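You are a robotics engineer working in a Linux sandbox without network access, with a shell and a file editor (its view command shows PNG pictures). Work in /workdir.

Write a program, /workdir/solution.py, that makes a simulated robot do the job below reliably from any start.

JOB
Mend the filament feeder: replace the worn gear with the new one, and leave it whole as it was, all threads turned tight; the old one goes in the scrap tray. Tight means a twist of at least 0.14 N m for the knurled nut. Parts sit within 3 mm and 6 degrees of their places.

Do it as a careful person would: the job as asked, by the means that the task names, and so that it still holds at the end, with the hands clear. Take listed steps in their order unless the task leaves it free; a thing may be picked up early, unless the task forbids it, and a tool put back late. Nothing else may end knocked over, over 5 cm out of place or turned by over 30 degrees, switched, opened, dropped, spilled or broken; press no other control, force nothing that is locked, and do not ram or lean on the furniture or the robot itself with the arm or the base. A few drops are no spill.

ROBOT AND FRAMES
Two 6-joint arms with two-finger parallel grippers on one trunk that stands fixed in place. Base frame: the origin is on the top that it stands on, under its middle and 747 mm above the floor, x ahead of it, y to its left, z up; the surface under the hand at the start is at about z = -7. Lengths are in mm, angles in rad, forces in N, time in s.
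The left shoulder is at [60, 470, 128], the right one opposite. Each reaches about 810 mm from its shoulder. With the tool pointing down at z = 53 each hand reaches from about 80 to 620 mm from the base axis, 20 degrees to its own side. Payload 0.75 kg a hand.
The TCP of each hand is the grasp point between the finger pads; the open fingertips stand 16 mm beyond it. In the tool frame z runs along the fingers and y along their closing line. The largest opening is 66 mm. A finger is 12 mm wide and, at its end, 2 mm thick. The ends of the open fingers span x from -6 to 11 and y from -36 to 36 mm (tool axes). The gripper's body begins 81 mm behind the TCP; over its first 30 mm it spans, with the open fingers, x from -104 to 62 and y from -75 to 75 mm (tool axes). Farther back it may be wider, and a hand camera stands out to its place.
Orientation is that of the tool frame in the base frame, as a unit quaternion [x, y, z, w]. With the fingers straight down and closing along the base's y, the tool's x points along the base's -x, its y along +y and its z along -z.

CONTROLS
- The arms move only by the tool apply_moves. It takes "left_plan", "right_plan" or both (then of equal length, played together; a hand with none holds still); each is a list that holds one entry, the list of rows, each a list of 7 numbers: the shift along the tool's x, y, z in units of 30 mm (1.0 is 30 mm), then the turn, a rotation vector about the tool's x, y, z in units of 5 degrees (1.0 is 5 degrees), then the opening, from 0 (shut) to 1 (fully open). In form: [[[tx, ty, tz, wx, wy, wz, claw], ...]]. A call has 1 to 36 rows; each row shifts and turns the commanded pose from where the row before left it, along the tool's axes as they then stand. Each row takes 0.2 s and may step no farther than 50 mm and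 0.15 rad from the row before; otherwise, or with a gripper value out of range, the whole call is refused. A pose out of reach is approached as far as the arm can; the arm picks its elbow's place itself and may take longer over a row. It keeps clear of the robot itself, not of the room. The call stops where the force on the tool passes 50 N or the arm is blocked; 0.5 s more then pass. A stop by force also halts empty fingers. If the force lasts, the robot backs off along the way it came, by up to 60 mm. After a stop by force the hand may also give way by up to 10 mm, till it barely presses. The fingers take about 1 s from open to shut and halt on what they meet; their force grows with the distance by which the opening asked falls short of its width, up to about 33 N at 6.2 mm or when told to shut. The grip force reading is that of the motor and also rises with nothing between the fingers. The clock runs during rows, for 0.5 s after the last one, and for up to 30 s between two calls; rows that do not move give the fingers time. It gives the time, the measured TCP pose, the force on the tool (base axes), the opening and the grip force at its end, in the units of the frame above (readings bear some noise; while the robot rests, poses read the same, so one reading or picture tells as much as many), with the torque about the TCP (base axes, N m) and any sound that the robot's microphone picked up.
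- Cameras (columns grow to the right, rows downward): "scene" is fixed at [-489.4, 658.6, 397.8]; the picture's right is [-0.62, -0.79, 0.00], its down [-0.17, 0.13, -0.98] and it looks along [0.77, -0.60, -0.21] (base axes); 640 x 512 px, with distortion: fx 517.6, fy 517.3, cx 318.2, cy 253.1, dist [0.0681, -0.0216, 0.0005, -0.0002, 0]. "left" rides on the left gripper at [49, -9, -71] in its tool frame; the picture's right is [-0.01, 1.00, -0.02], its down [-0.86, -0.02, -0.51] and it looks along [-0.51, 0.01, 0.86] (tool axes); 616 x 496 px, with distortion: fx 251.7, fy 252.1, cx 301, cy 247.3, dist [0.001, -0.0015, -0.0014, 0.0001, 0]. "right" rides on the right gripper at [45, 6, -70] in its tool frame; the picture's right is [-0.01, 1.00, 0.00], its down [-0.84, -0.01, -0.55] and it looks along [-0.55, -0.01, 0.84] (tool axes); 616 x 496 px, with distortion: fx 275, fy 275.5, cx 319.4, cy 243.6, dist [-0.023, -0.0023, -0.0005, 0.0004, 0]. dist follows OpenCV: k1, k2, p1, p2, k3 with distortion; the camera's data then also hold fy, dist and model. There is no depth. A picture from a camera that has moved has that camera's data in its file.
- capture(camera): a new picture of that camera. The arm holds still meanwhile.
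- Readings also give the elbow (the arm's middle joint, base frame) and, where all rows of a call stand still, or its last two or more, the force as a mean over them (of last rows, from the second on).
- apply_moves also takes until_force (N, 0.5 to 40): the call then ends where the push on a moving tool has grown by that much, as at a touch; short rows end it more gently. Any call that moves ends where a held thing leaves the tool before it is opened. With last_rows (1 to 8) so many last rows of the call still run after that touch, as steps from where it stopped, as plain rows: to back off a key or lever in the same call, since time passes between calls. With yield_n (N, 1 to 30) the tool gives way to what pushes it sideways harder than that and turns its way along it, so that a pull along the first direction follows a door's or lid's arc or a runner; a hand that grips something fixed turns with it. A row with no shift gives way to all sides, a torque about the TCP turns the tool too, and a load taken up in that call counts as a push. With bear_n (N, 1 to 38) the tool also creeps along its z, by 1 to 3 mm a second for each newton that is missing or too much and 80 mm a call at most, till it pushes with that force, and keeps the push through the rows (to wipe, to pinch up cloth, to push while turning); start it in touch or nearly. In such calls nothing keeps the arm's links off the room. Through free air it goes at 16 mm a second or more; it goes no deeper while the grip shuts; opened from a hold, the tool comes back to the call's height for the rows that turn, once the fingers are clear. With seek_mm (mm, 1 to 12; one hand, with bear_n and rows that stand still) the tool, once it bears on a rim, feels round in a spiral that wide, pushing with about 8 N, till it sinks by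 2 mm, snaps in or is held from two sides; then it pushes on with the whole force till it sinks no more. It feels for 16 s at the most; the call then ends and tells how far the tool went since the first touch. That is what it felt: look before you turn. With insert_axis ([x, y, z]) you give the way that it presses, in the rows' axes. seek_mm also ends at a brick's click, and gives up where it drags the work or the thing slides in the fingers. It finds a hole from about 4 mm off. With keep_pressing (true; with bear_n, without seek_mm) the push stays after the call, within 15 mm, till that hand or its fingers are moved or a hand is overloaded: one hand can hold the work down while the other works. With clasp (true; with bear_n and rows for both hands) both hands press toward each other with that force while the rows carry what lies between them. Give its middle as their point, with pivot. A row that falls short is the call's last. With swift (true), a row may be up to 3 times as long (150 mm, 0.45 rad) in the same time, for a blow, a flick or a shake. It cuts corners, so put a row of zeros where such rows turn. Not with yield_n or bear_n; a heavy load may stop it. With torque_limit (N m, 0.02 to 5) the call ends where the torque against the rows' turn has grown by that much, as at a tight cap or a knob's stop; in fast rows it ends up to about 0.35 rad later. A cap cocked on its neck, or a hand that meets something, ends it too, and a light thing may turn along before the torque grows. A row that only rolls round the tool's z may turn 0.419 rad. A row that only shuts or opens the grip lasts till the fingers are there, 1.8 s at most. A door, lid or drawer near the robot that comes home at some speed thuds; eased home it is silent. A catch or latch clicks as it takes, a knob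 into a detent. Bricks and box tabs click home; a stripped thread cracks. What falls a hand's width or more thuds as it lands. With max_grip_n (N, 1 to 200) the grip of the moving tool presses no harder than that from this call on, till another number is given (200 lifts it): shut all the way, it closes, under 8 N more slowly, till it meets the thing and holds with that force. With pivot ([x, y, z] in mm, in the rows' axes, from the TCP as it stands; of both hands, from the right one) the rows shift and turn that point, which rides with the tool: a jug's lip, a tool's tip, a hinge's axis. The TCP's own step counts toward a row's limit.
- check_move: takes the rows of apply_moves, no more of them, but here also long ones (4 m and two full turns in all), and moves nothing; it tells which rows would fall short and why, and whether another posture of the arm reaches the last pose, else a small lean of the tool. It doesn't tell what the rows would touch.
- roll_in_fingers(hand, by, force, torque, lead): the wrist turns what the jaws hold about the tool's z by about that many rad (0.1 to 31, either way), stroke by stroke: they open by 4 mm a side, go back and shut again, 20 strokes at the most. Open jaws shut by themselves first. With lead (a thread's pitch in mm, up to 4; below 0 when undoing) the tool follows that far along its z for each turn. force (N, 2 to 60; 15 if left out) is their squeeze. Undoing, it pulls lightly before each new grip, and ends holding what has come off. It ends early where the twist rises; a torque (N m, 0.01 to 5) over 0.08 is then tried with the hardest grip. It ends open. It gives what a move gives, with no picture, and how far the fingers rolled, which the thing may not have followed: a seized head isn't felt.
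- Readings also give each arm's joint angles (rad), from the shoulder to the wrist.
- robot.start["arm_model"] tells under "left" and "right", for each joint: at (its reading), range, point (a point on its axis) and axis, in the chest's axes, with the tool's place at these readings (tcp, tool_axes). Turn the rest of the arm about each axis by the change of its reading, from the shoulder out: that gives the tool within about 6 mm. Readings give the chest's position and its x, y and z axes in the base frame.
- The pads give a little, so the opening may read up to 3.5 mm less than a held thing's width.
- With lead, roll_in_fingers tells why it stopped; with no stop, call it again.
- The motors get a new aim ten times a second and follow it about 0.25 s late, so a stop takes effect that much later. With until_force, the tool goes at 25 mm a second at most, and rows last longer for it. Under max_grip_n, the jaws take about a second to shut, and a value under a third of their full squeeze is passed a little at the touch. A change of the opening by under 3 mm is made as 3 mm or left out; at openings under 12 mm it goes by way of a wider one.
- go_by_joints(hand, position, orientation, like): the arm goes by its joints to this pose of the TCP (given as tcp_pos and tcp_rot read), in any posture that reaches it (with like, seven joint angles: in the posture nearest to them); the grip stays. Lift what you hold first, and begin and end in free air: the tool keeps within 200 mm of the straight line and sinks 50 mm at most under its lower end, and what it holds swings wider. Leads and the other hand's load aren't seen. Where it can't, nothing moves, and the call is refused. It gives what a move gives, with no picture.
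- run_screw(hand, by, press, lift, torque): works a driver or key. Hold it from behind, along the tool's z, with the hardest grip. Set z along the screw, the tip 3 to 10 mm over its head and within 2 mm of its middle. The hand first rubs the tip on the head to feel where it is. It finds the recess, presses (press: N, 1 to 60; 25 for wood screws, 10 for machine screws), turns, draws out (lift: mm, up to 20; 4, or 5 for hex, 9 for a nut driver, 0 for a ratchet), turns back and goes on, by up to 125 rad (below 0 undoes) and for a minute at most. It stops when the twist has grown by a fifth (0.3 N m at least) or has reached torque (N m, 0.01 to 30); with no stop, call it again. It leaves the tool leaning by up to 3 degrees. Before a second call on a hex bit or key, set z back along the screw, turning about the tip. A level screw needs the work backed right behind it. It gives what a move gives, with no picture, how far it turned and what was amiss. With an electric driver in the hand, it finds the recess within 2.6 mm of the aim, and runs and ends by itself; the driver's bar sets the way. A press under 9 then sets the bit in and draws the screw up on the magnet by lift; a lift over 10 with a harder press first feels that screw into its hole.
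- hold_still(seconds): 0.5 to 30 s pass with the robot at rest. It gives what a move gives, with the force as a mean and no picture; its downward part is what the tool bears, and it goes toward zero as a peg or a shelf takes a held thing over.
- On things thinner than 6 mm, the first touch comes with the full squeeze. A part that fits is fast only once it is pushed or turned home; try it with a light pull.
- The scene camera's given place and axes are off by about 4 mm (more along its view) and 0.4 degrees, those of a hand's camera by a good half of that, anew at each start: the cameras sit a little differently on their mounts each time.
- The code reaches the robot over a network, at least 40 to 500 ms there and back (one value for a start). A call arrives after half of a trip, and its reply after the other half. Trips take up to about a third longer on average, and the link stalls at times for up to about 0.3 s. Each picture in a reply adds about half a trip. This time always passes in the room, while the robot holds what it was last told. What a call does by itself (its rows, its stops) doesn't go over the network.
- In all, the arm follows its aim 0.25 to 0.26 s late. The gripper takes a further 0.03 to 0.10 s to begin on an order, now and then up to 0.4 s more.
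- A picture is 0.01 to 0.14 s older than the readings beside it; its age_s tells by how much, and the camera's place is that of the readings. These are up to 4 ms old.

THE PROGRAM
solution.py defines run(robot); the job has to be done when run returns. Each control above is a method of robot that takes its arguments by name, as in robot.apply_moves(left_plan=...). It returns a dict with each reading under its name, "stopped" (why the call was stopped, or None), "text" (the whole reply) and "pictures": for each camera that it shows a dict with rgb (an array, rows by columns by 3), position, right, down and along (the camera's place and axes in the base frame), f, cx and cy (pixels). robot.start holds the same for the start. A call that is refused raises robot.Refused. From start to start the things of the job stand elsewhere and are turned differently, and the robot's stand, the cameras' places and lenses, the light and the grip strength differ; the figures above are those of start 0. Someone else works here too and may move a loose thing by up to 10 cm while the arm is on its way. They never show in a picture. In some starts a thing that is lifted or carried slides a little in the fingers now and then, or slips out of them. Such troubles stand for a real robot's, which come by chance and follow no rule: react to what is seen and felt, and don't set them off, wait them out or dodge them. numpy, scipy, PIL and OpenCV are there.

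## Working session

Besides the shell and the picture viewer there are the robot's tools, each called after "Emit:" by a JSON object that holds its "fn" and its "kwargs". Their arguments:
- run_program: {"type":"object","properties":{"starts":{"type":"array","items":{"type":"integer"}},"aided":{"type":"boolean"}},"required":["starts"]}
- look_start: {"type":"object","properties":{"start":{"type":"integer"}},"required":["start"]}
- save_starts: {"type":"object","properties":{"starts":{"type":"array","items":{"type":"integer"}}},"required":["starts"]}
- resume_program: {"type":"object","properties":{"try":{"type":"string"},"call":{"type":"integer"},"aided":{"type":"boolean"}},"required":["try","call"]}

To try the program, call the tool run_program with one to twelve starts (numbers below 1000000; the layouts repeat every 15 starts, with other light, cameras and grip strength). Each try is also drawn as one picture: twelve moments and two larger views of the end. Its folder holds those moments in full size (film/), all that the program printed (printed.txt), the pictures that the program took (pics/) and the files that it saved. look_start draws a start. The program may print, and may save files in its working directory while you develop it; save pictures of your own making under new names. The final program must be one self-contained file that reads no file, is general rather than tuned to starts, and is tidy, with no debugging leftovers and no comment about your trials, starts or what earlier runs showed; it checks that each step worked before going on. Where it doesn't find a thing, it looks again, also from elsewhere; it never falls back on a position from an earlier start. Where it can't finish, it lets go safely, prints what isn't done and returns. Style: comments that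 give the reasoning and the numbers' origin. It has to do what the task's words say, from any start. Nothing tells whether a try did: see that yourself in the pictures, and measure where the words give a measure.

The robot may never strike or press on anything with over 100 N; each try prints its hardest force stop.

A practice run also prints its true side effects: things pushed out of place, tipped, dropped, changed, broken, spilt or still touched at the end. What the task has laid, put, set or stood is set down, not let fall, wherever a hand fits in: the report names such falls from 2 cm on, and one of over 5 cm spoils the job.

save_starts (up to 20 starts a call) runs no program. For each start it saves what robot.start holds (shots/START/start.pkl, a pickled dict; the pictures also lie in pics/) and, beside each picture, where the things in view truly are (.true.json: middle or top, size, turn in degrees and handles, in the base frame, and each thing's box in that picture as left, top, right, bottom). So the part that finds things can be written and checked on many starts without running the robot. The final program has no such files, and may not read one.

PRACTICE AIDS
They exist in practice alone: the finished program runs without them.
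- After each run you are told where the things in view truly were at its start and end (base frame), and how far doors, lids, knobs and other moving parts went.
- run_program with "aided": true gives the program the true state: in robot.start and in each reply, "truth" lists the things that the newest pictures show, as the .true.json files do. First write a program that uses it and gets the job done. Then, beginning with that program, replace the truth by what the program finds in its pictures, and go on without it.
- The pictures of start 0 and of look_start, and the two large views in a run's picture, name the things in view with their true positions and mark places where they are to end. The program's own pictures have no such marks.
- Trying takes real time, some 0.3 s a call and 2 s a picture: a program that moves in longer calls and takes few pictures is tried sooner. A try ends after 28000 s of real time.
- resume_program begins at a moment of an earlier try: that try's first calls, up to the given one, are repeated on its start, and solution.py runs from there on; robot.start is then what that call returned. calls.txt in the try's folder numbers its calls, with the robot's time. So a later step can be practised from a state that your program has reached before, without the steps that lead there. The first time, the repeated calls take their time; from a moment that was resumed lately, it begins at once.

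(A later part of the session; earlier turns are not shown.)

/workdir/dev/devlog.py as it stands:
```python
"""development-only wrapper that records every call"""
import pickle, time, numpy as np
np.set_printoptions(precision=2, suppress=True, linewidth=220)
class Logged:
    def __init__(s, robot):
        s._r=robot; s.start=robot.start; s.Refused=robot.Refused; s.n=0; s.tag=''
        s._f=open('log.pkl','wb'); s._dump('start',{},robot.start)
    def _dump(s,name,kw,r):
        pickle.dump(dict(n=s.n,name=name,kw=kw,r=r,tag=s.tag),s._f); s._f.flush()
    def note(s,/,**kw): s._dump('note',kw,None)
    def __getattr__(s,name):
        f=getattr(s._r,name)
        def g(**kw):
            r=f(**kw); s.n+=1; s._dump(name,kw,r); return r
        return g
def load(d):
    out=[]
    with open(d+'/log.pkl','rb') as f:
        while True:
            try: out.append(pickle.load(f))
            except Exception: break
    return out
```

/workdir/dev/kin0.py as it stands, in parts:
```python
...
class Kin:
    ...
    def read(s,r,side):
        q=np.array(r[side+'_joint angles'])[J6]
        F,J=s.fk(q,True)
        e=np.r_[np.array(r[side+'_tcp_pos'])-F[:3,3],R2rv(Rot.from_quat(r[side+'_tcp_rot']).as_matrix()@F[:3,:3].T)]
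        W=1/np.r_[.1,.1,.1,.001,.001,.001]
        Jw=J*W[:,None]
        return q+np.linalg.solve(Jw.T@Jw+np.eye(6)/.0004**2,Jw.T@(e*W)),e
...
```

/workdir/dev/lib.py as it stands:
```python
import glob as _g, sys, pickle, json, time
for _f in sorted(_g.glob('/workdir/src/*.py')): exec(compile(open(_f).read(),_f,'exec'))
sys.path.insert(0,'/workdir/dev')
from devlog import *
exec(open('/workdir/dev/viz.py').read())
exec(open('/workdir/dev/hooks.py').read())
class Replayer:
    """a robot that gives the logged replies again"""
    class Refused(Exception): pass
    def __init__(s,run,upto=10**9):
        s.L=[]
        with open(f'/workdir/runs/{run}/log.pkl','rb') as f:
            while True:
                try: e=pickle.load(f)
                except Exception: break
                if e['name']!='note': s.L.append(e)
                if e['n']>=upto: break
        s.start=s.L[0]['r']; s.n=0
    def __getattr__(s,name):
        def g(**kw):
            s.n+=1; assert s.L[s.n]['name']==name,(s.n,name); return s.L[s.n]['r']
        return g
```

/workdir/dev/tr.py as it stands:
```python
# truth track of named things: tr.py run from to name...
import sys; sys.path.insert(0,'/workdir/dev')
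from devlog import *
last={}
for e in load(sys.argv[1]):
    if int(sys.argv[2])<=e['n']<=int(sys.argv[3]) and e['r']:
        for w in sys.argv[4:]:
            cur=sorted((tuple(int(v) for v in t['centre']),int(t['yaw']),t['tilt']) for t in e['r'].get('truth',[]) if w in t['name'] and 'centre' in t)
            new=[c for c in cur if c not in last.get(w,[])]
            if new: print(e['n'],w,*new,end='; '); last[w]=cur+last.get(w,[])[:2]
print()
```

Emit:
{"fn": "run_program", "kwargs": {"starts": [174,184,185,186,187,188,189,190,191,192,193,194], "aided": true}}

```text
start 174: the program ran to its end; ended at 1077 s after 513 calls; force stops 0; side effects: none; picture: runs/039_start174/film.png
truly, at the start (base frame, mm): feeder body middle [317.0, -67.0, 38.0], turned -50.0 degrees; new gear middle [192.0, 120.0, 4.0], turned -16.0 degrees; feeder cover middle [317.0, -67.0, 69.0], turned -50.0 degrees; knurled nut middle [292.0, -39.0, 80.0], turned 171.0 degrees; knurled nut middle [341.0, -95.0, 79.0], turned 54.0 degrees; feed knob middle [318.0, -69.0, 82.0], turned -50.0 degrees; scrap tray top [228.0, -288.0, -6.0], turned -70.0 degrees; parts tray middle [235.0, 132.0, -5.0], turned -94.0 degrees; scrap tray middle [228.0, -288.0, 0.0], turned -70.0 degrees; leaflet middle [545.0, -114.0, 123.0], turned -84.0 degrees; toy crab middle [334.0, -534.0, 2.0], turned -29.0 degrees; clicker case middle [244.0, -558.0, 0.0], turned -46.0 degrees
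truly, at the end (base frame, mm): feeder body middle [323.0, -65.0, 38.0], turned -63.0 degrees; idler bearing middle [315.0, -49.0, 49.0], turned -63.0 degrees; new gear middle [324.0, -67.0, 53.0], turned 10.0 degrees; feeder cover middle [323.0, -66.0, 68.0], turned -63.0 degrees; knurled nut middle [188.0, -138.0, -3.0], turned 142.0 degrees; knurled nut middle [340.0, -98.0, 79.0], turned 26.0 degrees; feed knob middle [369.0, -208.0, -3.0], turned 60.0 degrees; worn gear middle [228.0, -288.0, 4.0], turned -130.0 degrees; scrap tray top [228.0, -288.0, -6.0], turned -70.0 degrees; scrap tray middle [228.0, -288.0, 0.0], turned -70.0 degrees; toy crab middle [334.0, -534.0, 2.0], turned -29.0 degrees; clicker case middle [244.0, -558.0, 0.0], turned -46.0 degrees; parts tray middle [235.0, 131.0, -5.0], turned -94.0 degrees; leaflet middle [545.0, -114.0, 123.0], turned -84.0 degrees
Stopped: the feeder turns along with the first nut. Not done: screw the first nut on tight; screw the second nut on tight; press the knob back on; check the work.

start 184: the program ran to its end; ended at 1371 s after 722 calls; force stops 0; side effects: none; picture: runs/039_start184/film.png
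truly, at the start (base frame, mm): feeder body middle [151.0, 99.0, 38.0], turned 81.0 degrees; idler bearing middle [148.0, 82.0, 49.0], turned 81.0 degrees; new gear middle [95.0, -96.0, 5.0], turned -50.0 degrees; feeder cover middle [151.0, 99.0, 69.0], turned 81.0 degrees; knurled nut middle [145.0, 63.0, 79.0], turned 81.0 degrees; knurled nut middle [156.0, 135.0, 79.0], turned -17.0 degrees; feed knob middle [151.0, 101.0, 82.0], turned 81.0 degrees; worn gear middle [151.0, 101.0, 53.0], turned 81.0 degrees; scrap tray top [35.0, 276.0, -4.0], turned 98.0 degrees; clicker case middle [169.0, 601.0, 3.0], turned 176.0 degrees; scrap tray middle [35.0, 276.0, 1.0], turned 98.0 degrees
truly, at the end (base frame, mm): feeder body middle [149.0, 102.0, 38.0], turned 75.0 degrees; idler bearing middle [145.0, 85.0, 49.0], turned 75.0 degrees; new gear middle [150.0, 104.0, 53.0], turned -63.0 degrees; feeder cover middle [150.0, 101.0, 69.0], turned 75.0 degrees; knurled nut middle [140.0, 67.0, 79.0], turned -119.0 degrees; knurled nut middle [159.0, 137.0, 79.0], turned -180.0 degrees; feed knob middle [150.0, 104.0, 82.0], turned 76.0 degrees; worn gear middle [35.0, 273.0, 5.0], turned 83.0 degrees; scrap tray top [35.0, 276.0, -4.0], turned 98.0 degrees; clicker case middle [169.0, 601.0, 3.0], turned 176.0 degrees; scrap tray middle [35.0, 276.0, 1.0], turned 98.0 degrees

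start 185: the program ran to its end; ended at 1293 s after 692 calls; force stops 0; side effects: none; picture: runs/039_start185/film.png
truly, at the start (base frame, mm): feeder body middle [124.0, -91.0, 46.0], turned 64.0 degrees; idler bearing middle [116.0, -107.0, 58.0], turned 64.0 degrees; feeder cover middle [124.0, -91.0, 77.0], turned 64.0 degrees; knurled nut middle [107.0, -124.0, 88.0], turned 173.0 degrees; knurled nut middle [140.0, -57.0, 87.0], turned 64.0 degrees; feed knob middle [125.0, -89.0, 91.0], turned 64.0 degrees; worn gear middle [125.0, -89.0, 61.0], turned 64.0 degrees; scrap tray top [231.0, 27.0, 3.0], turned 49.0 degrees; toy crab middle [326.0, 383.0, 11.0], turned 172.0 degrees; clicker case middle [417.0, 273.0, 9.0], turned 109.0 degrees
truly, at the end (base frame, mm): feeder body middle [126.0, -95.0, 46.0], turned 62.0 degrees; idler bearing middle [117.0, -111.0, 58.0], turned 62.0 degrees; new gear middle [127.0, -93.0, 61.0], turned 106.0 degrees; feeder cover middle [126.0, -96.0, 77.0], turned 62.0 degrees; knurled nut middle [108.0, -128.0, 87.0], turned 143.0 degrees; knurled nut middle [143.0, -62.0, 87.0], turned -52.0 degrees; feed knob middle [127.0, -93.0, 91.0], turned 61.0 degrees; worn gear middle [232.0, 27.0, 12.0], turned 64.0 degrees; scrap tray top [231.0, 28.0, 3.0], turned 49.0 degrees; toy crab middle [326.0, 383.0, 11.0], turned 172.0 degrees; clicker case middle [417.0, 273.0, 9.0], turned 109.0 degrees

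start 186: the program ran to its end; ended at 1226 s after 681 calls; force stops 0; side effects: none; picture: runs/039_start186/film.png
truly, at the start (base frame, mm): feeder body middle [152.0, 5.0, 36.0], turned -24.0 degrees; idler bearing middle [137.0, 12.0, 47.0], turned -24.0 degrees; new gear middle [211.0, 192.0, 4.0], turned 82.0 degrees; feeder cover middle [152.0, 5.0, 66.0], turned -24.0 degrees; knurled nut middle [120.0, 19.0, 77.0], turned 121.0 degrees; knurled nut middle [185.0, -10.0, 76.0], turned -24.0 degrees; feed knob middle [154.0, 4.0, 79.0], turned -24.0 degrees; worn gear middle [154.0, 4.0, 51.0], turned -24.0 degrees; scrap tray top [271.0, -137.0, -6.0], turned -76.0 degrees; scrap tray middle [271.0, -137.0, 1.0], turned -76.0 degrees; parts tray middle [252.0, 219.0, -4.0], turned -80.0 degrees; leaflet middle [521.0, 61.0, 123.0], turned -72.0 degrees; clicker case middle [214.0, -410.0, 2.0], turned -23.0 degrees; toy crab middle [421.0, -507.0, 1.0], turned 41.0 degrees
truly, at the end (base frame, mm): feeder body middle [153.0, -1.0, 36.0], turned -33.0 degrees; idler bearing middle [138.0, 9.0, 47.0], turned -33.0 degrees; new gear middle [155.0, -2.0, 51.0], turned 79.0 degrees; feeder cover middle [153.0, 0.0, 66.0], turned -33.0 degrees; knurled nut middle [123.0, 19.0, 76.0], turned 155.0 degrees; knurled nut middle [183.0, -20.0, 76.0], turned -41.0 degrees; feed knob middle [155.0, -2.0, 79.0], turned -35.0 degrees; worn gear middle [270.0, -138.0, 4.0], turned -121.0 degrees; scrap tray top [271.0, -137.0, -6.0], turned -76.0 degrees; clicker case middle [214.0, -410.0, 2.0], turned -23.0 degrees; toy crab middle [421.0, -507.0, 1.0], turned 41.0 degrees; parts tray middle [252.0, 219.0, -4.0], turned -80.0 degrees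; scrap tray middle [271.0, -137.0, 1.0], turned -76.0 degrees

start 187: the program ran to its end; ended at 1296 s after 694 calls; force stops 0; side effects: none; picture: runs/039_start187/film.png
truly, at the start (base frame, mm): feeder body middle [196.0, 55.0, 43.0], turned -171.0 degrees; idler bearing middle [215.0, 58.0, 54.0], turned -171.0 degrees; new gear middle [268.0, -82.0, 9.0], turned -74.0 degrees; feeder cover middle [196.0, 55.0, 74.0], turned -171.0 degrees; knurled nut middle [234.0, 61.0, 85.0], turned -171.0 degrees; knurled nut middle [159.0, 49.0, 85.0], turned 93.0 degrees; feed knob middle [194.0, 55.0, 88.0], turned -171.0 degrees; worn gear middle [194.0, 55.0, 58.0], turned -171.0 degrees; parts tray middle [256.0, -156.0, 0.0], turned 125.0 degrees; scrap tray middle [34.0, 174.0, 4.0], turned 137.0 degrees
truly, at the end (base frame, mm): feeder body middle [193.0, 63.0, 43.0], turned -176.0 degrees; idler bearing middle [211.0, 65.0, 54.0], turned -176.0 degrees; new gear middle [191.0, 63.0, 58.0], turned -131.0 degrees; feeder cover middle [192.0, 64.0, 74.0], turned -176.0 degrees; knurled nut middle [231.0, 66.0, 85.0], turned 99.0 degrees; knurled nut middle [155.0, 61.0, 85.0], turned 33.0 degrees; feed knob middle [191.0, 63.0, 88.0], turned -175.0 degrees; worn gear middle [34.0, 171.0, 8.0], turned 121.0 degrees; scrap tray top [34.0, 171.0, -2.0], turned 137.0 degrees; parts tray middle [256.0, -156.0, 0.0], turned 125.0 degrees

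start 188: the program ran to its end; ended at 1177 s after 661 calls; force stops 0; side effects: none; picture: runs/039_start188/film.png
truly, at the start (base frame, mm): feeder body middle [134.0, -70.0, 38.0], turned 10.0 degrees; idler bearing middle [117.0, -73.0, 49.0], turned 10.0 degrees; new gear middle [-3.0, -173.0, 5.0], turned -91.0 degrees; feeder cover middle [134.0, -70.0, 68.0], turned 10.0 degrees; knurled nut middle [98.0, -76.0, 78.0], turned 10.0 degrees; knurled nut middle [170.0, -64.0, 79.0], turned 108.0 degrees; feed knob middle [136.0, -70.0, 81.0], turned 10.0 degrees; worn gear middle [136.0, -70.0, 53.0], turned 10.0 degrees; scrap tray top [252.0, 13.0, -5.0], turned 28.0 degrees; scrap tray middle [252.0, 13.0, 0.0], turned 28.0 degrees; clicker case middle [485.0, 311.0, 2.0], turned 128.0 degrees; parts tray middle [-48.0, -179.0, -4.0], turned 61.0 degrees
truly, at the end (base frame, mm): feeder body middle [133.0, -73.0, 38.0], turned 7.0 degrees; idler bearing middle [115.0, -75.0, 49.0], turned 7.0 degrees; new gear middle [135.0, -73.0, 53.0], turned -38.0 degrees; feeder cover middle [133.0, -73.0, 68.0], turned 6.0 degrees; knurled nut middle [97.0, -77.0, 78.0], turned 115.0 degrees; knurled nut middle [169.0, -69.0, 78.0], turned -92.0 degrees; feed knob middle [135.0, -73.0, 81.0], turned 7.0 degrees; worn gear middle [251.0, 11.0, 4.0], turned -123.0 degrees; scrap tray top [252.0, 13.0, -5.0], turned 28.0 degrees; toy crab middle [390.0, 381.0, 3.0], turned 80.0 degrees; clicker case middle [485.0, 311.0, 2.0], turned 128.0 degrees

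start 189: the program ran to its end; ended at 1238 s after 640 calls; force stops 0; side effects: none; picture: runs/039_start189/film.png
truly, at the start (base frame, mm): feeder body middle [317.0, -67.0, 38.0], turned -50.0 degrees; idler bearing middle [305.0, -53.0, 49.0], turned -50.0 degrees; new gear middle [192.0, 120.0, 4.0], turned -16.0 degrees; feeder cover middle [317.0, -67.0, 69.0], turned -50.0 degrees; knurled nut middle [292.0, -39.0, 80.0], turned 171.0 degrees; knurled nut middle [341.0, -95.0, 79.0], turned 54.0 degrees; feed knob middle [318.0, -69.0, 82.0], turned -50.0 degrees; worn gear middle [318.0, -69.0, 53.0], turned -50.0 degrees; scrap tray top [228.0, -288.0, -6.0], turned -70.0 degrees; parts tray middle [235.0, 132.0, -5.0], turned -94.0 degrees; scrap tray middle [228.0, -288.0, 0.0], turned -70.0 degrees; leaflet middle [545.0, -114.0, 123.0], turned -84.0 degrees
truly, at the end (base frame, mm): feeder body middle [313.0, -71.0, 38.0], turned -50.0 degrees; idler bearing middle [301.0, -57.0, 49.0], turned -51.0 degrees; new gear middle [314.0, -72.0, 53.0], turned 23.0 degrees; feeder cover middle [312.0, -71.0, 68.0], turned -51.0 degrees; knurled nut middle [289.0, -42.0, 79.0], turned 170.0 degrees; knurled nut middle [337.0, -99.0, 79.0], turned 72.0 degrees; feed knob middle [314.0, -72.0, 82.0], turned -51.0 degrees; worn gear middle [228.0, -290.0, 4.0], turned -130.0 degrees; scrap tray top [228.0, -288.0, -6.0], turned -70.0 degrees; scrap tray middle [228.0, -288.0, 0.0], turned -70.0 degrees; toy crab middle [334.0, -534.0, 2.0], turned -29.0 degrees; clicker case middle [244.0, -558.0, 0.0], turned -46.0 degrees; parts tray middle [235.0, 132.0, -5.0], turned -94.0 degrees; leaflet middle [545.0, -114.0, 123.0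], turned -84.0 degrees

start 190: the program ran to its end; ended at 1148 s after 649 calls; force stops 0; side effects: none; picture: runs/039_start190/film.png
truly, at the start (base frame, mm): feeder body middle [120.0, -50.0, 42.0], turned -81.0 degrees; new gear middle [263.0, 63.0, 8.0], turned 166.0 degrees; feeder cover middle [120.0, -50.0, 74.0], turned -81.0 degrees; knurled nut middle [114.0, -12.0, 84.0], turned 130.0 degrees; knurled nut middle [126.0, -87.0, 84.0], turned -81.0 degrees; feed knob middle [121.0, -52.0, 87.0], turned -81.0 degrees; scrap tray top [194.0, -273.0, -2.0], turned -124.0 degrees; parts tray middle [296.0, 121.0, -1.0], turned -78.0 degrees; leaflet middle [531.0, 26.0, 127.0], turned -89.0 degrees; scrap tray middle [194.0, -273.0, 4.0], turned -124.0 degrees; toy crab middle [391.0, -561.0, 6.0], turned 48.0 degrees; clicker case middle [204.0, -576.0, 5.0], turned 39.0 degrees
truly, at the end (base frame, mm): feeder body middle [122.0, -49.0, 42.0], turned -84.0 degrees; new gear middle [122.0, -51.0, 58.0], turned 142.0 degrees; feeder cover middle [122.0, -49.0, 73.0], turned -84.0 degrees; knurled nut middle [118.0, -11.0, 84.0], turned 77.0 degrees; knurled nut middle [126.0, -86.0, 84.0], turned -177.0 degrees; feed knob middle [122.0, -51.0, 87.0], turned -83.0 degrees; worn gear middle [194.0, -276.0, 8.0], turned -124.0 degrees; scrap tray top [194.0, -273.0, -2.0], turned -124.0 degrees; scrap tray middle [194.0, -273.0, 4.0], turned -124.0 degrees; toy crab middle [391.0, -561.0, 6.0], turned 48.0 degrees; clicker case middle [204.0, -576.0, 5.0], turned 39.0 degrees; parts tray middle [296.0, 121.0, -1.0], turned -78.0 degrees

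start 191: the program ran to its end; ended at 1239 s after 621 calls; force stops 0; side effects: none; picture: runs/039_start191/film.png
truly, at the start (base frame, mm): feeder body middle [125.0, 65.0, 40.0], turned -83.0 degrees; idler bearing middle [123.0, 83.0, 52.0], turned -83.0 degrees; new gear middle [200.0, 232.0, 7.0], turned 151.0 degrees; feeder cover middle [125.0, 65.0, 71.0], turned -83.0 degrees; knurled nut middle [121.0, 102.0, 82.0], turned -83.0 degrees; knurled nut middle [130.0, 28.0, 82.0], turned 119.0 degrees; feed knob middle [126.0, 64.0, 85.0], turned -83.0 degrees; worn gear middle [126.0, 64.0, 56.0], turned -83.0 degrees; scrap tray top [265.0, -130.0, -3.0], turned -75.0 degrees; scrap tray middle [265.0, -130.0, 3.0], turned -75.0 degrees; leaflet middle [555.0, -18.0, 125.0], turned -89.0 degrees; parts tray middle [259.0, 266.0, -2.0], turned -95.0 degrees; clicker case middle [190.0, -378.0, 4.0], turned -17.0 degrees
truly, at the end (base frame, mm): feeder body middle [125.0, 73.0, 40.0], turned -90.0 degrees; idler bearing middle [125.0, 92.0, 52.0], turned -90.0 degrees; new gear middle [125.0, 71.0, 56.0], turned 120.0 degrees; feeder cover middle [125.0, 74.0, 71.0], turned -90.0 degrees; knurled nut middle [125.0, 111.0, 82.0], turned 133.0 degrees; knurled nut middle [125.0, 36.0, 82.0], turned 14.0 degrees; feed knob middle [125.0, 71.0, 85.0], turned -90.0 degrees; worn gear middle [263.0, -130.0, 7.0], turned -118.0 degrees; scrap tray top [265.0, -130.0, -3.0], turned -75.0 degrees; clicker case middle [190.0, -378.0, 4.0], turned -17.0 degrees; toy crab middle [457.0, -388.0, 4.0], turned -22.0 degrees; parts tray middle [259.0, 266.0, -2.0], turned -95.0 degrees; scrap tray middle [265.0, -130.0, 3.0], turned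 -75.0 degrees

start 192: the program ran to its end; ended at 2152 s after 908 calls; force stops 0; side effects: none; picture: runs/039_start192/film.png
truly, at the start (base frame, mm): feeder body middle [321.0, -99.0, 44.0], turned -107.0 degrees; idler bearing middle [326.0, -83.0, 54.0], turned -107.0 degrees; new gear middle [260.0, 85.0, 12.0], turned -135.0 degrees; feeder cover middle [321.0, -99.0, 73.0], turned -107.0 degrees; knurled nut middle [331.0, -66.0, 84.0], turned 114.0 degrees; knurled nut middle [311.0, -133.0, 83.0], turned -111.0 degrees; feed knob middle [320.0, -101.0, 86.0], turned -107.0 degrees; worn gear middle [320.0, -101.0, 58.0], turned -107.0 degrees; scrap tray top [194.0, -228.0, 2.0], turned -85.0 degrees; leaflet middle [581.0, -192.0, 131.0], turned -91.0 degrees; parts tray middle [283.0, 127.0, 4.0], turned -78.0 degrees; scrap tray middle [194.0, -228.0, 8.0], turned -85.0 degrees; toy crab middle [338.0, -551.0, 10.0], turned 6.0 degrees
truly, at the end (base frame, mm): feeder body middle [315.0, -106.0, 44.0], turned -117.0 degrees; new gear middle [314.0, -107.0, 58.0], turned -162.0 degrees; feeder cover middle [314.0, -106.0, 73.0], turned -117.0 degrees; knurled nut middle [331.0, -74.0, 83.0], turned 138.0 degrees; knurled nut middle [299.0, -137.0, 83.0], turned -88.0 degrees; feed knob middle [314.0, -107.0, 86.0], turned -115.0 degrees; worn gear middle [194.0, -223.0, 12.0], turned -115.0 degrees; scrap tray top [194.0, -228.0, 2.0], turned -85.0 degrees; toy crab middle [338.0, -551.0, 10.0], turned 6.0 degrees; scrap tray middle [194.0, -228.0, 8.0], turned -85.0 degrees; clicker case middle [201.0, -587.0, 9.0], turned 15.0 degrees; parts tray middle [283.0, 127.0, 4.0], turned -78.0 degrees; leaflet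 middle [581.0, -192.0, 131.0], turned -91.0 degrees

start 193: the program ran to its end; ended at 1846 s after 894 calls; force stops 0; side effects: none; picture: runs/039_start193/film.png
truly, at the start (base frame, mm): feeder body middle [145.0, -88.0, 43.0], turned 73.0 degrees; idler bearing middle [140.0, -106.0, 54.0], turned 73.0 degrees; new gear middle [13.0, -190.0, 10.0], turned 46.0 degrees; feeder cover middle [145.0, -88.0, 74.0], turned 73.0 degrees; knurled nut middle [134.0, -124.0, 84.0], turned 73.0 degrees; knurled nut middle [156.0, -53.0, 84.0], turned 73.0 degrees; feed knob middle [146.0, -86.0, 88.0], turned 73.0 degrees; worn gear middle [146.0, -86.0, 58.0], turned 73.0 degrees; scrap tray top [236.0, 91.0, 0.0], turned 17.0 degrees; toy crab middle [297.0, 447.0, 8.0], turned 172.0 degrees; clicker case middle [413.0, 305.0, 7.0], turned 151.0 degrees
truly, at the end (base frame, mm): feeder body middle [141.0, -90.0, 43.0], turned 69.0 degrees; idler bearing middle [135.0, -107.0, 54.0], turned 69.0 degrees; new gear middle [142.0, -88.0, 58.0], turned -20.0 degrees; feeder cover middle [140.0, -91.0, 74.0], turned 69.0 degrees; knurled nut middle [128.0, -125.0, 84.0], turned 176.0 degrees; knurled nut middle [154.0, -56.0, 84.0], turned -102.0 degrees; feed knob middle [142.0, -88.0, 88.0], turned 69.0 degrees; worn gear middle [237.0, 108.0, 10.0], turned 99.0 degrees; scrap tray top [234.0, 106.0, 0.0], turned 9.0 degrees; toy crab middle [297.0, 447.0, 8.0], turned 172.0 degrees; clicker case middle [413.0, 305.0, 7.0], turned 151.0 degrees; scrap tray middle [234.0, 106.0, 6.0], turned 9.0 degrees

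start 194: the program ran to its end; ended at 1145 s after 652 calls; force stops 0; side effects: none; picture: runs/039_start194/film.png
truly, at the start (base frame, mm): feeder body middle [130.0, 58.0, 44.0], turned 78.0 degrees; idler bearing middle [126.0, 41.0, 55.0], turned 78.0 degrees; new gear middle [157.0, -90.0, 13.0], turned -98.0 degrees; feeder cover middle [130.0, 58.0, 74.0], turned 78.0 degrees; knurled nut middle [122.0, 23.0, 84.0], turned -127.0 degrees; knurled nut middle [137.0, 92.0, 84.0], turned -19.0 degrees; feed knob middle [130.0, 60.0, 87.0], turned 78.0 degrees; worn gear middle [130.0, 60.0, 59.0], turned 78.0 degrees; scrap tray top [197.0, 280.0, 3.0], turned 94.0 degrees; parts tray middle [105.0, -137.0, 4.0], turned 81.0 degrees; scrap tray middle [197.0, 280.0, 9.0], turned 94.0 degrees; clicker case middle [325.0, 522.0, 10.0], turned -172.0 degrees; toy crab middle [147.0, 600.0, 11.0], turned 122.0 degrees
truly, at the end (base frame, mm): feeder body middle [127.0, 56.0, 44.0], turned 80.0 degrees; idler bearing middle [124.0, 39.0, 55.0], turned 80.0 degrees; new gear middle [128.0, 58.0, 59.0], turned -109.0 degrees; feeder cover middle [127.0, 57.0, 74.0], turned 80.0 degrees; knurled nut middle [121.0, 21.0, 83.0], turned -174.0 degrees; knurled nut middle [134.0, 91.0, 83.0], turned -106.0 degrees; feed knob middle [128.0, 58.0, 87.0], turned 84.0 degrees; worn gear middle [194.0, 282.0, 12.0], turned 124.0 degrees; scrap tray top [197.0, 279.0, 3.0], turned 94.0 degrees; clicker case middle [325.0, 522.0, 10.0], turned -172.0 degrees; scrap tray middle [197.0, 279.0, 9.0], turned 94.0 degrees; toy crab middle [147.0, 600.0, 11.0], turned 122.0 degrees; parts tray middle [105.0, -137.0, 4.0], turned 81.0 degrees
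```

```bash
cd /workdir && grep -E "DRAG|CAME|Trouble:|Error|hold MISSED|SLIP|thud" runs/039*/out.txt | cut -c10-150; awk '$1>=455' runs/039_start174/out.txt | grep -v "on peg" | cut -c1-190 | head -50; python dev/tr.py runs/039_start174 440 520 "feeder body"; grep -h "tighten" runs/03[89]*/out.txt | awk '{printf "%s/%s ", $3,$4}'
```

```text
start174/out.txt:<run_path>.Trouble: the feeder turns along with the first nut
start193/out.txt:361     ! right stopped in row 6 (right hand): the held thing left the tool; the commanded pose is now the measured one {'he
start193/out.txt:361 SLIP worn gear [181.1  -13.18 145.55]
457   refit 0.57 [327.3  -69.84 -13.72] -62.55
460   refit 0.59 [327.3  -69.75 -13.73] -62.51
463   refit 0.59 [327.29 -69.65 -13.85] -62.7
466   refit 0.63 [327.18 -69.97 -14.06] -62.69
469   refit 0.65 [327.19 -69.81 -14.01] -62.75
472   refit 0.66 [327.49 -69.81 -13.73] -62.86
475   refit 0.66 [327.57 -69.75 -13.65] -62.87
478   refit 0.66 [327.4  -69.88 -13.73] -62.64
481   refit 0.68 [327.39 -70.04 -13.99] -62.38
484   refit 0.7 [327.14 -69.91 -14.19] -62.42
487   refit 0.68 [327.19 -69.38 -14.05] -62.16
490   refit 0.66 [327.05 -69.45 -14.26] -62.03
496   swung [ 0.28 -0.32  1.68 -0.03  1.86  0.26] [ 0.28 -0.34  1.66 -0.03  1.86  0.26] None
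497   tighten 0.03 0.12 -1.51 [ 0.1   0.11  0.13  0.04  0.05  0.05  0.06  0.04  0.08  0.01  0.05 -0.    0.   -0.02 -0.01  0.08  0.09  0.04  0.06  0.07  0.06  0.09  0.13  0.13  0.06  0.1   0.
501   refit 0.6 [327.03 -69.47 -14.19] -62.67
506     settle 5 [-0.05 -0.21 -0.89]
507   grip True 20.4 [-0.21  0.   20.82]
507 TROUBLE Traceback (most recent call last):
  File "solution.py", line 1959, in run
    steps[0][1]()
    ~~~~~~~~~~~^^
  File "solution.py", line 1904, in fasten
    tight = self.screw_down(arm, nut)
  File "solution.py", line 1923, in screw_down
    raise Trouble(f"the feeder turns along with the {nut.name}")
<run_path>.Trouble: the feeder turns along with the first nut
440 feeder body ((324, -63, 38), -62, 0); 491 feeder body ((324, -62, 38), -62, 0); 508 feeder body ((324, -64, 38), -63, 0); 509 feeder body ((323, -64, 38), -63, 0); 510 feeder body ((323, -65, 38), -63, 0); 
-0.01/0.29 0.01/0.28 0.01/0.26 0.02/0.26 0.03/0.29 -0.0/0.26 -0.01/0.27 -0.02/0.27 -0.01/0.28 -0.0/0.27 0.03/0.29 0.02/0.27 0.0/0.19 0.0/0.21 0.02/0.22 0.03/0.3 0.01/0.26 0.01/0.28 0.02/0.29 -0.0/0.28 0.01/0.27 0.03/0.26 0.01/0.3 0.03/0.12 0.03/0.27 0.02/0.3 0.02/0.29 0.0/0.26 0.02/0.26 0.02/0.22 0.01/0.26 -0.01/0.27 0.01/0.26 0.02/0.26 -0.0/0.27 -0.01/0.27 0.02/0.29 0.03/0.26 -0.02/0.24 -0.02/0.28 -0.01/0.21 -0.0/0.24 0.03/0.28 0.03/0.26 -0.02/0.26 0.01/0.24 
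```

```bash
cd /workdir && awk '$1>=385 && $1<=457' runs/039_start174/out.txt | grep -v "settle" | cut -c1-150 | head -60; cat > dev/k4.py <<'E'
exec(open('/workdir/dev/lib.py').read())
side=sys.argv[2]
for e in load('runs/'+sys.argv[1]):
    if e['name']!='apply_moves' or not int(sys.argv[3])<=e['n']<=int(sys.argv[4]) or side+'_plan' not in e['kw']: continue
    r=e['r']; T=r.get('truth',[])
    print(e['n'],len(e['kw'][side+'_plan'][0]),'w',r[side+'_joint angles'][6],'op',r[side+'_opening'],r[side+'_grasp_force'],'F',r[side+'_ft_force'],'tz',r[side+'_wrist_torque'][2],(r['stopped'] or '')[:12],[t['yaw'] for t in T if 'feeder body' in t['name']],[(t['centre'][2],t['yaw']) for t in T if 'nut' in t['name'] and t['centre'][2]>50])
E
python dev/k4.py 039_start174 right 418 490
```

```text
386   refit 0.63 [324.51 -70.61 -14.14] -49.19
386   on peg first nut 0.67 [-0.08  0.67  3.21]
390   grip True 19.8 [ 0.1  0.  21.2]
391   stroke 3.21 2.69 -0.03
395   refit 0.64 [324.1  -70.57 -14.22] -49.9
395   on peg first nut 0.65 [-0.09  0.67  2.54]
400   grip True 19.8 [-0.22  0.   21.3 ]
401   stroke 2.54 2.69 0.02
405   refit 0.65 [323.76 -70.98 -13.94] -49.94
405   on peg first nut 0.65 [-0.1   0.64  1.76]
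409   grip True 19.9 [-0.17  0.   20.17]
411   stroke 1.76 2.7 -0.03
415   refit 0.66 [323.11 -72.02 -14.12] -50.46
415   on peg first nut 0.67 [-0.01  0.63  1.3 ]
418   grip True 20.2 [-0.1  0.  20.6]
420   stroke 1.3 2.7 0.01
424   refit 0.62 [323.04 -72.61 -14.21] -51.5
424   on peg first nut 0.63 [0.01 0.69 0.25]
427   grip True 20.3 [-0.05  0.   19.4 ]
429     ! right stopped in row 9 (right hand): the torque grew by the amount asked; the commanded pose is now the measured one {}
429   stroke 0.25 2.62 -0.1
433   refit 0.52 [327.39 -69.05 -14.14] -60.58
433   on peg first nut 0.62 [-0.46  0.39  0.97]
436   grip True 20.3 [ 0.31  0.   18.81]
437     ! right stopped in row 2 (right hand): the torque grew by the amount asked; the commanded pose is now the measured one {}
437   stroke 0.97 -2.67 -0.13
439   refit 0.61 [326.65 -70.02 -14.26] -61.42
442   refit 0.64 [326.71 -69.81 -14.36] -62.24
443   hold 6.97 (-18, 7, 84) [ 0.85  0.53  1.73 -1.51 -0.73 -0.59] 6.9
444   swung [ 0.65 -0.11  1.98 -1.65 -0.88 -0.57] [ 0.65 -0.11  1.96 -1.66 -0.89 -0.57] None
449     bear 5 [-1.57  1.89  4.62] [0.9 0.3 8.1]
450     bear 10 [-1.53  2.    4.75] [-0.8  0.5 12.1]
451     bear 15 [-1.64  2.04  4.71] [ 2.8 -0.1 18.9]
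451   holding [-14.99   7.33  85.23] [ 2.8 -0.1 18.9]
454   refit 0.57 [327.24 -69.85 -13.63] -62.25
457   refit 0.57 [327.3  -69.84 -13.72] -62.55
418 2 w -2.704 op 20.2 32.7 F [-0.3, -0.3, -0.5] tz -0.03  [-50.0] [(80.0, -25.0)]
419 36 w 1.525 op 20.0 32.7 F [1.2, 0.2, -0.2] tz 0.02  [-51.0] [(80.0, 92.0)]
420 10 w 2.697 op 20.0 32.8 F [-3.0, -3.5, -0.8] tz 0.0  [-51.0] [(79.0, 24.0)]
421 2 w 2.698 op 32.0 0.0 F [-2.9, -2.6, -0.3] tz 0.03  [-51.0] [(79.0, 24.0)]
422 1 w 2.698 op 32.0 0.1 F [0.6, 0.9, -0.6] tz -0.03  [-51.0] [(79.0, 24.0)]
423 14 w -2.7 op 32.0 0.1 F [-1.8, -2.5, -1.4] tz -0.03  [-51.0] [(79.0, 24.0)]
425 3 w -2.702 op 32.0 0.1 F [5.8, 7.2, -0.3] tz 0.0  [-51.0] [(79.0, 24.0)]
426 6 w -2.698 op 32.0 0.2 F [0.9, 0.3, -0.7] tz -0.04  [-51.0] [(79.0, 24.0)]
427 2 w -2.697 op 20.3 34.0 F [-0.6, -1.3, 1.0] tz -0.04  [-51.0] [(79.0, 24.0)]
428 36 w 1.609 op 20.3 32.3 F [1.3, 1.2, 0.2] tz 0.05  [-52.0] [(79.0, 137.0)]
429 9 w 2.616 op 20.3 33.4 F [-2.8, -3.0, -1.1] tz -0.11 stopped in r [-61.0] [(79.0, 79.0)]
430 2 w 2.595 op 32.2 0.1 F [2.0, 1.5, 0.2] tz -0.01  [-61.0] [(79.0, 79.0)]
431 1 w 2.576 op 32.2 0.0 F [2.9, 4.3, 1.4] tz 0.01  [-61.0] [(79.0, 79.0)]
432 13 w -2.688 op 32.2 0.1 F [-0.5, 0.5, -1.5] tz -0.07  [-61.0] [(79.0, 79.0)]
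434 4 w -2.702 op 32.2 0.0 F [2.8, 2.4, -2.0] tz 0.01  [-61.0] [(79.0, 79.0)]
435 6 w -2.702 op 32.2 0.1 F [0.7, 0.6, -0.1] tz 0.0  [-61.0] [(79.0, 79.0)]
436 2 w -2.7 op 20.3 33.2 F [-1.0, -2.1, -0.9] tz -0.01  [-61.0] [(79.0, 79.0)]
437 36 w -2.674 op 20.3 32.9 F [-2.9, -3.8, -0.4] tz -0.14 stopped in r [-61.0] [(79.0, 78.0)]
438 1 w -2.677 op 20.3 32.9 F [-1.9, -2.0, -0.2] tz 0.13  [-61.0] [(79.0, 78.0)]
440 1 w -2.63 op 20.3 33.1 F [-1.7, -2.4, -0.2] tz 0.13  [-62.0] [(79.0, 76.0)]
441 1 w -2.597 op 20.2 32.9 F [-1.4, -0.9, -0.1] tz 0.16  [-62.0] [(79.0, 76.0)]
452 1 w -2.55 op 20.2 32.9 F [-2.3, -2.5, -0.2] tz 0.05  [-62.0] [(79.0, 74.0)]
453 1 w -2.508 op 20.2 32.8 F [-1.9, -2.4, 1.6] tz 0.06  [-62.0] [(79.0, 72.0)]
455 1 w -2.466 op 20.2 33.1 F [-2.1, -3.4, -0.2] tz 0.06  [-62.0] [(79.0, 70.0)]
456 1 w -2.424 op 20.2 32.9 F [-2.1, -2.6, -0.1] tz 0.08  [-62.0] [(79.0, 67.0)]
458 1 w -2.382 op 20.2 33.3 F [-3.0, -2.9, -0.8] tz 0.06  [-62.0] [(79.0, 65.0)]
459 1 w -2.347 op 20.2 32.9 F [-1.9, -3.5, -0.2] tz 0.1  [-62.0] [(79.0, 64.0)]
461 1 w -2.307 op 20.2 33.0 F [-2.6, -3.0, -0.1] tz 0.03  [-62.0] [(79.0, 62.0)]
462 1 w -2.265 op 20.2 32.9 F [-1.9, -3.0, -0.7] tz 0.07  [-62.0] [(79.0, 59.0)]
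464 1 w -2.227 op 20.0 32.5 F [-0.5, -0.4, 0.9] tz 0.02  [-62.0] [(79.0, 58.0)]
465 1 w -2.178 op 19.6 33.3 F [-1.3, -2.3, -0.1] tz 0.03  [-62.0] [(79.0, 58.0)]
467 1 w -2.138 op 19.2 33.1 F [-1.7, -2.1, -0.1] tz 0.01  [-62.0] [(79.0, 58.0)]
468 1 w -2.108 op 19.1 33.1 F [-1.3, -2.9, 0.2] tz 0.02  [-62.0] [(79.0, 58.0)]
470 1 w -2.072 op 19.1 32.9 F [-1.0, -2.6, -0.2] tz 0.1  [-62.0] [(79.0, 56.0)]
471 1 w -2.035 op 19.0 33.1 F [-2.1, -2.7, 0.8] tz 0.11  [-62.0] [(79.0, 55.0)]
473 1 w -1.99 op 19.0 32.8 F [0.1, -1.7, -0.2] tz 0.06  [-62.0] [(79.0, 53.0)]
474 1 w -1.955 op 19.0 33.1 F [-0.7, 0.0, -0.6] tz 0.08  [-62.0] [(79.0, 51.0)]
476 1 w -1.915 op 19.0 33.8 F [0.5, -1.2, 1.0] tz 0.09  [-62.0] [(79.0, 49.0)]
477 1 w -1.873 op 19.0 32.9 F [0.3, -0.5, 0.6] tz 0.08  [-62.0] [(79.0, 46.0)]
479 1 w -1.834 op 19.0 32.8 F [-0.7, -1.0, -0.5] tz 0.11  [-62.0] [(79.0, 44.0)]
480 1 w -1.798 op 19.0 33.0 F [0.4, -0.3, 2.6] tz 0.15  [-62.0] [(79.0, 43.0)]
482 1 w -1.751 op 19.0 32.8 F [0.8, -1.6, 3.0] tz 0.15  [-62.0] [(79.0, 40.0)]
483 1 w -1.707 op 19.0 33.0 F [-2.6, -4.9, -0.8] tz 0.07  [-62.0] [(79.0, 38.0)]
485 1 w -1.674 op 18.9 32.7 F [-1.6, -2.7, 1.2] tz 0.13  [-62.0] [(79.0, 36.0)]
486 1 w -1.632 op 18.9 33.0 F [-1.7, -4.1, -0.6] tz 0.1  [-62.0] [(79.0, 34.0)]
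488 1 w -1.595 op 18.9 33.1 F [-1.8, -3.1, -0.2] tz 0.15  [-62.0] [(79.0, 32.0)]
489 1 w -1.553 op 18.9 32.9 F [-1.6, -3.0, -0.2] tz 0.15  [-62.0] [(79.0, 30.0)]
```

```bash
cd /workdir && grep -E "stroke|tighten|holding" runs/038_start179/out.txt | awk '$1>455' | cut -c1-230; python dev/k4.py 038_start179 left 458 566 | awk '{print $1,$2,$4,$6,$13,$(NF-2),$NF}' | tr -d '[]()' | paste - - - -
```

```text
475   holding [-15.81  -6.87  79.66] [ 2.   4.4 16.2]
515   tighten 0.0 0.19 -1.44 [0.11 0.19 0.13 0.2  0.2  0.17 0.2  0.06 0.09 0.13 0.07 0.1  0.06 0.12 0.13 0.12 0.12 0.08 0.1  0.1  0.09 0.11 0.08 0.06 0.07 0.06 0.11 0.1  0.14 0.17]
523   stroke -0.14 -2.67 -0.15
534   holding [-14.31  -7.04  79.06] [ 1.   7.7 14.3]
579   tighten 0.0 0.21 -1.64 [0.11 0.11 0.07 0.13 0.08 0.1  0.09 0.15 0.18 0.17 0.12 0.13 0.13 0.16 0.19 0.18 0.2  0.17 0.18 0.16 0.2  0.17 0.18 0.18 0.23 0.22 0.18]
621   stroke 3.86 2.69 0.02
628   stroke 2.86 2.7 0.0
637   stroke 2.33 2.69 0.03
648   stroke 1.6 2.69 0.01
657   stroke 1.19 2.69 0.02
666   stroke 0.46 -1.17 -0.16
674   stroke 0.19 -2.67 -0.11
691   holding [33.89 -2.49 92.8 ] [ 2.1 -6.7 13.6]
703   tighten 0.02 0.22 -2.36 [0.11 0.12 0.12 0.16 0.16 0.15 0.21 0.22 0.22]
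458 1 2.564 19.2 0.19 77.0 -107.0	459 1 2.527 19.2 0.13 77.0 -109.0	461 1 2.491 19.2 0.2 77.0 -111.0	462 1 2.449 19.2 0.2 76.0 -113.0
464 1 2.412 19.2 0.17 76.0 -115.0	465 1 2.367 19.2 0.2 75.0 -118.0	476 1 2.318 19.2 0.06 75.0 -120.0	477 1 2.279 19.2 0.08 75.0 -122.0
479 1 2.239 19.2 0.12 75.0 -125.0	480 1 2.196 19.2 0.06 75.0 -127.0	482 1 2.159 19.2 0.09 75.0 -129.0	483 1 2.122 19.2 0.05 75.0 -131.0
485 1 2.08 19.2 0.11 75.0 -134.0	486 1 2.04 19.2 0.13 75.0 -136.0	488 1 2.002 19.2 0.11 75.0 -138.0	489 1 1.958 19.2 0.11 75.0 -140.0
491 1 1.918 19.2 0.08 75.0 -143.0	492 1 1.881 19.2 0.1 75.0 -145.0	494 1 1.84 19.2 0.1 75.0 -147.0	495 1 1.801 19.2 0.09 75.0 -149.0
497 1 1.763 19.2 0.11 75.0 -151.0	498 1 1.719 19.2 0.08 75.0 -154.0	500 1 1.681 19.2 0.06 75.0 -156.0	501 1 1.641 19.2 0.07 75.0 -158.0
503 1 1.602 19.2 0.06 75.0 -160.0	504 1 1.56 19.2 0.11 75.0 -162.0	506 1 1.525 19.2 0.1 75.0 -164.0	507 1 1.484 19.2 0.14 75.0 -167.0
509 1 1.442 19.2 0.17 75.0 -169.0	516 2 1.431 31.2 0.0 75.0 -169.0	517 1 1.436 31.2 0.0 75.0 -169.0	518 4 2.7 31.2 0.01 75.0 -169.0
520 6 2.71 31.2 -0.03 75.0 -169.0	521 6 2.704 31.2 -0.04 75.0 -169.0	522 2 2.704 18.1 0.03 75.0 -169.0	523 36 2.672 18.1 -0.16 73.0 -171.0
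524 1 2.67 17.9 0.11 72.0 -171.0	535 1 2.628 17.9 0.11 72.0 -174.0	536 1 2.588 17.9 0.07 72.0 -176.0	538 1 2.548 17.9 0.13 72.0 -178.0
539 1 2.51 17.9 0.08 72.0 180.0	541 1 2.468 17.9 0.09 72.0 177.0	542 1 2.431 17.9 0.08 72.0 175.0	544 1 2.395 17.9 0.15 72.0 173.0
545 1 2.356 17.9 0.18 72.0 171.0	547 1 2.316 17.9 0.17 72.0 168.0	548 1 2.278 17.9 0.11 72.0 166.0	550 1 2.231 17.9 0.13 72.0 163.0
551 1 2.194 17.9 0.12 72.0 161.0	553 1 2.155 17.9 0.16 72.0 159.0	554 1 2.114 17.9 0.19 72.0 157.0	556 1 2.077 17.9 0.17 72.0 154.0
557 1 2.033 17.9 0.19 72.0 152.0	559 1 1.998 17.9 0.16 72.0 150.0	560 1 1.957 17.9 0.18 72.0 147.0	562 1 1.922 17.9 0.15 72.0 146.0
563 1 1.878 17.9 0.19 72.0 143.0	565 1 1.838 17.9 0.16 72.0 141.0	566 1 1.794 17.9 0.17 72.0 138.0	
```

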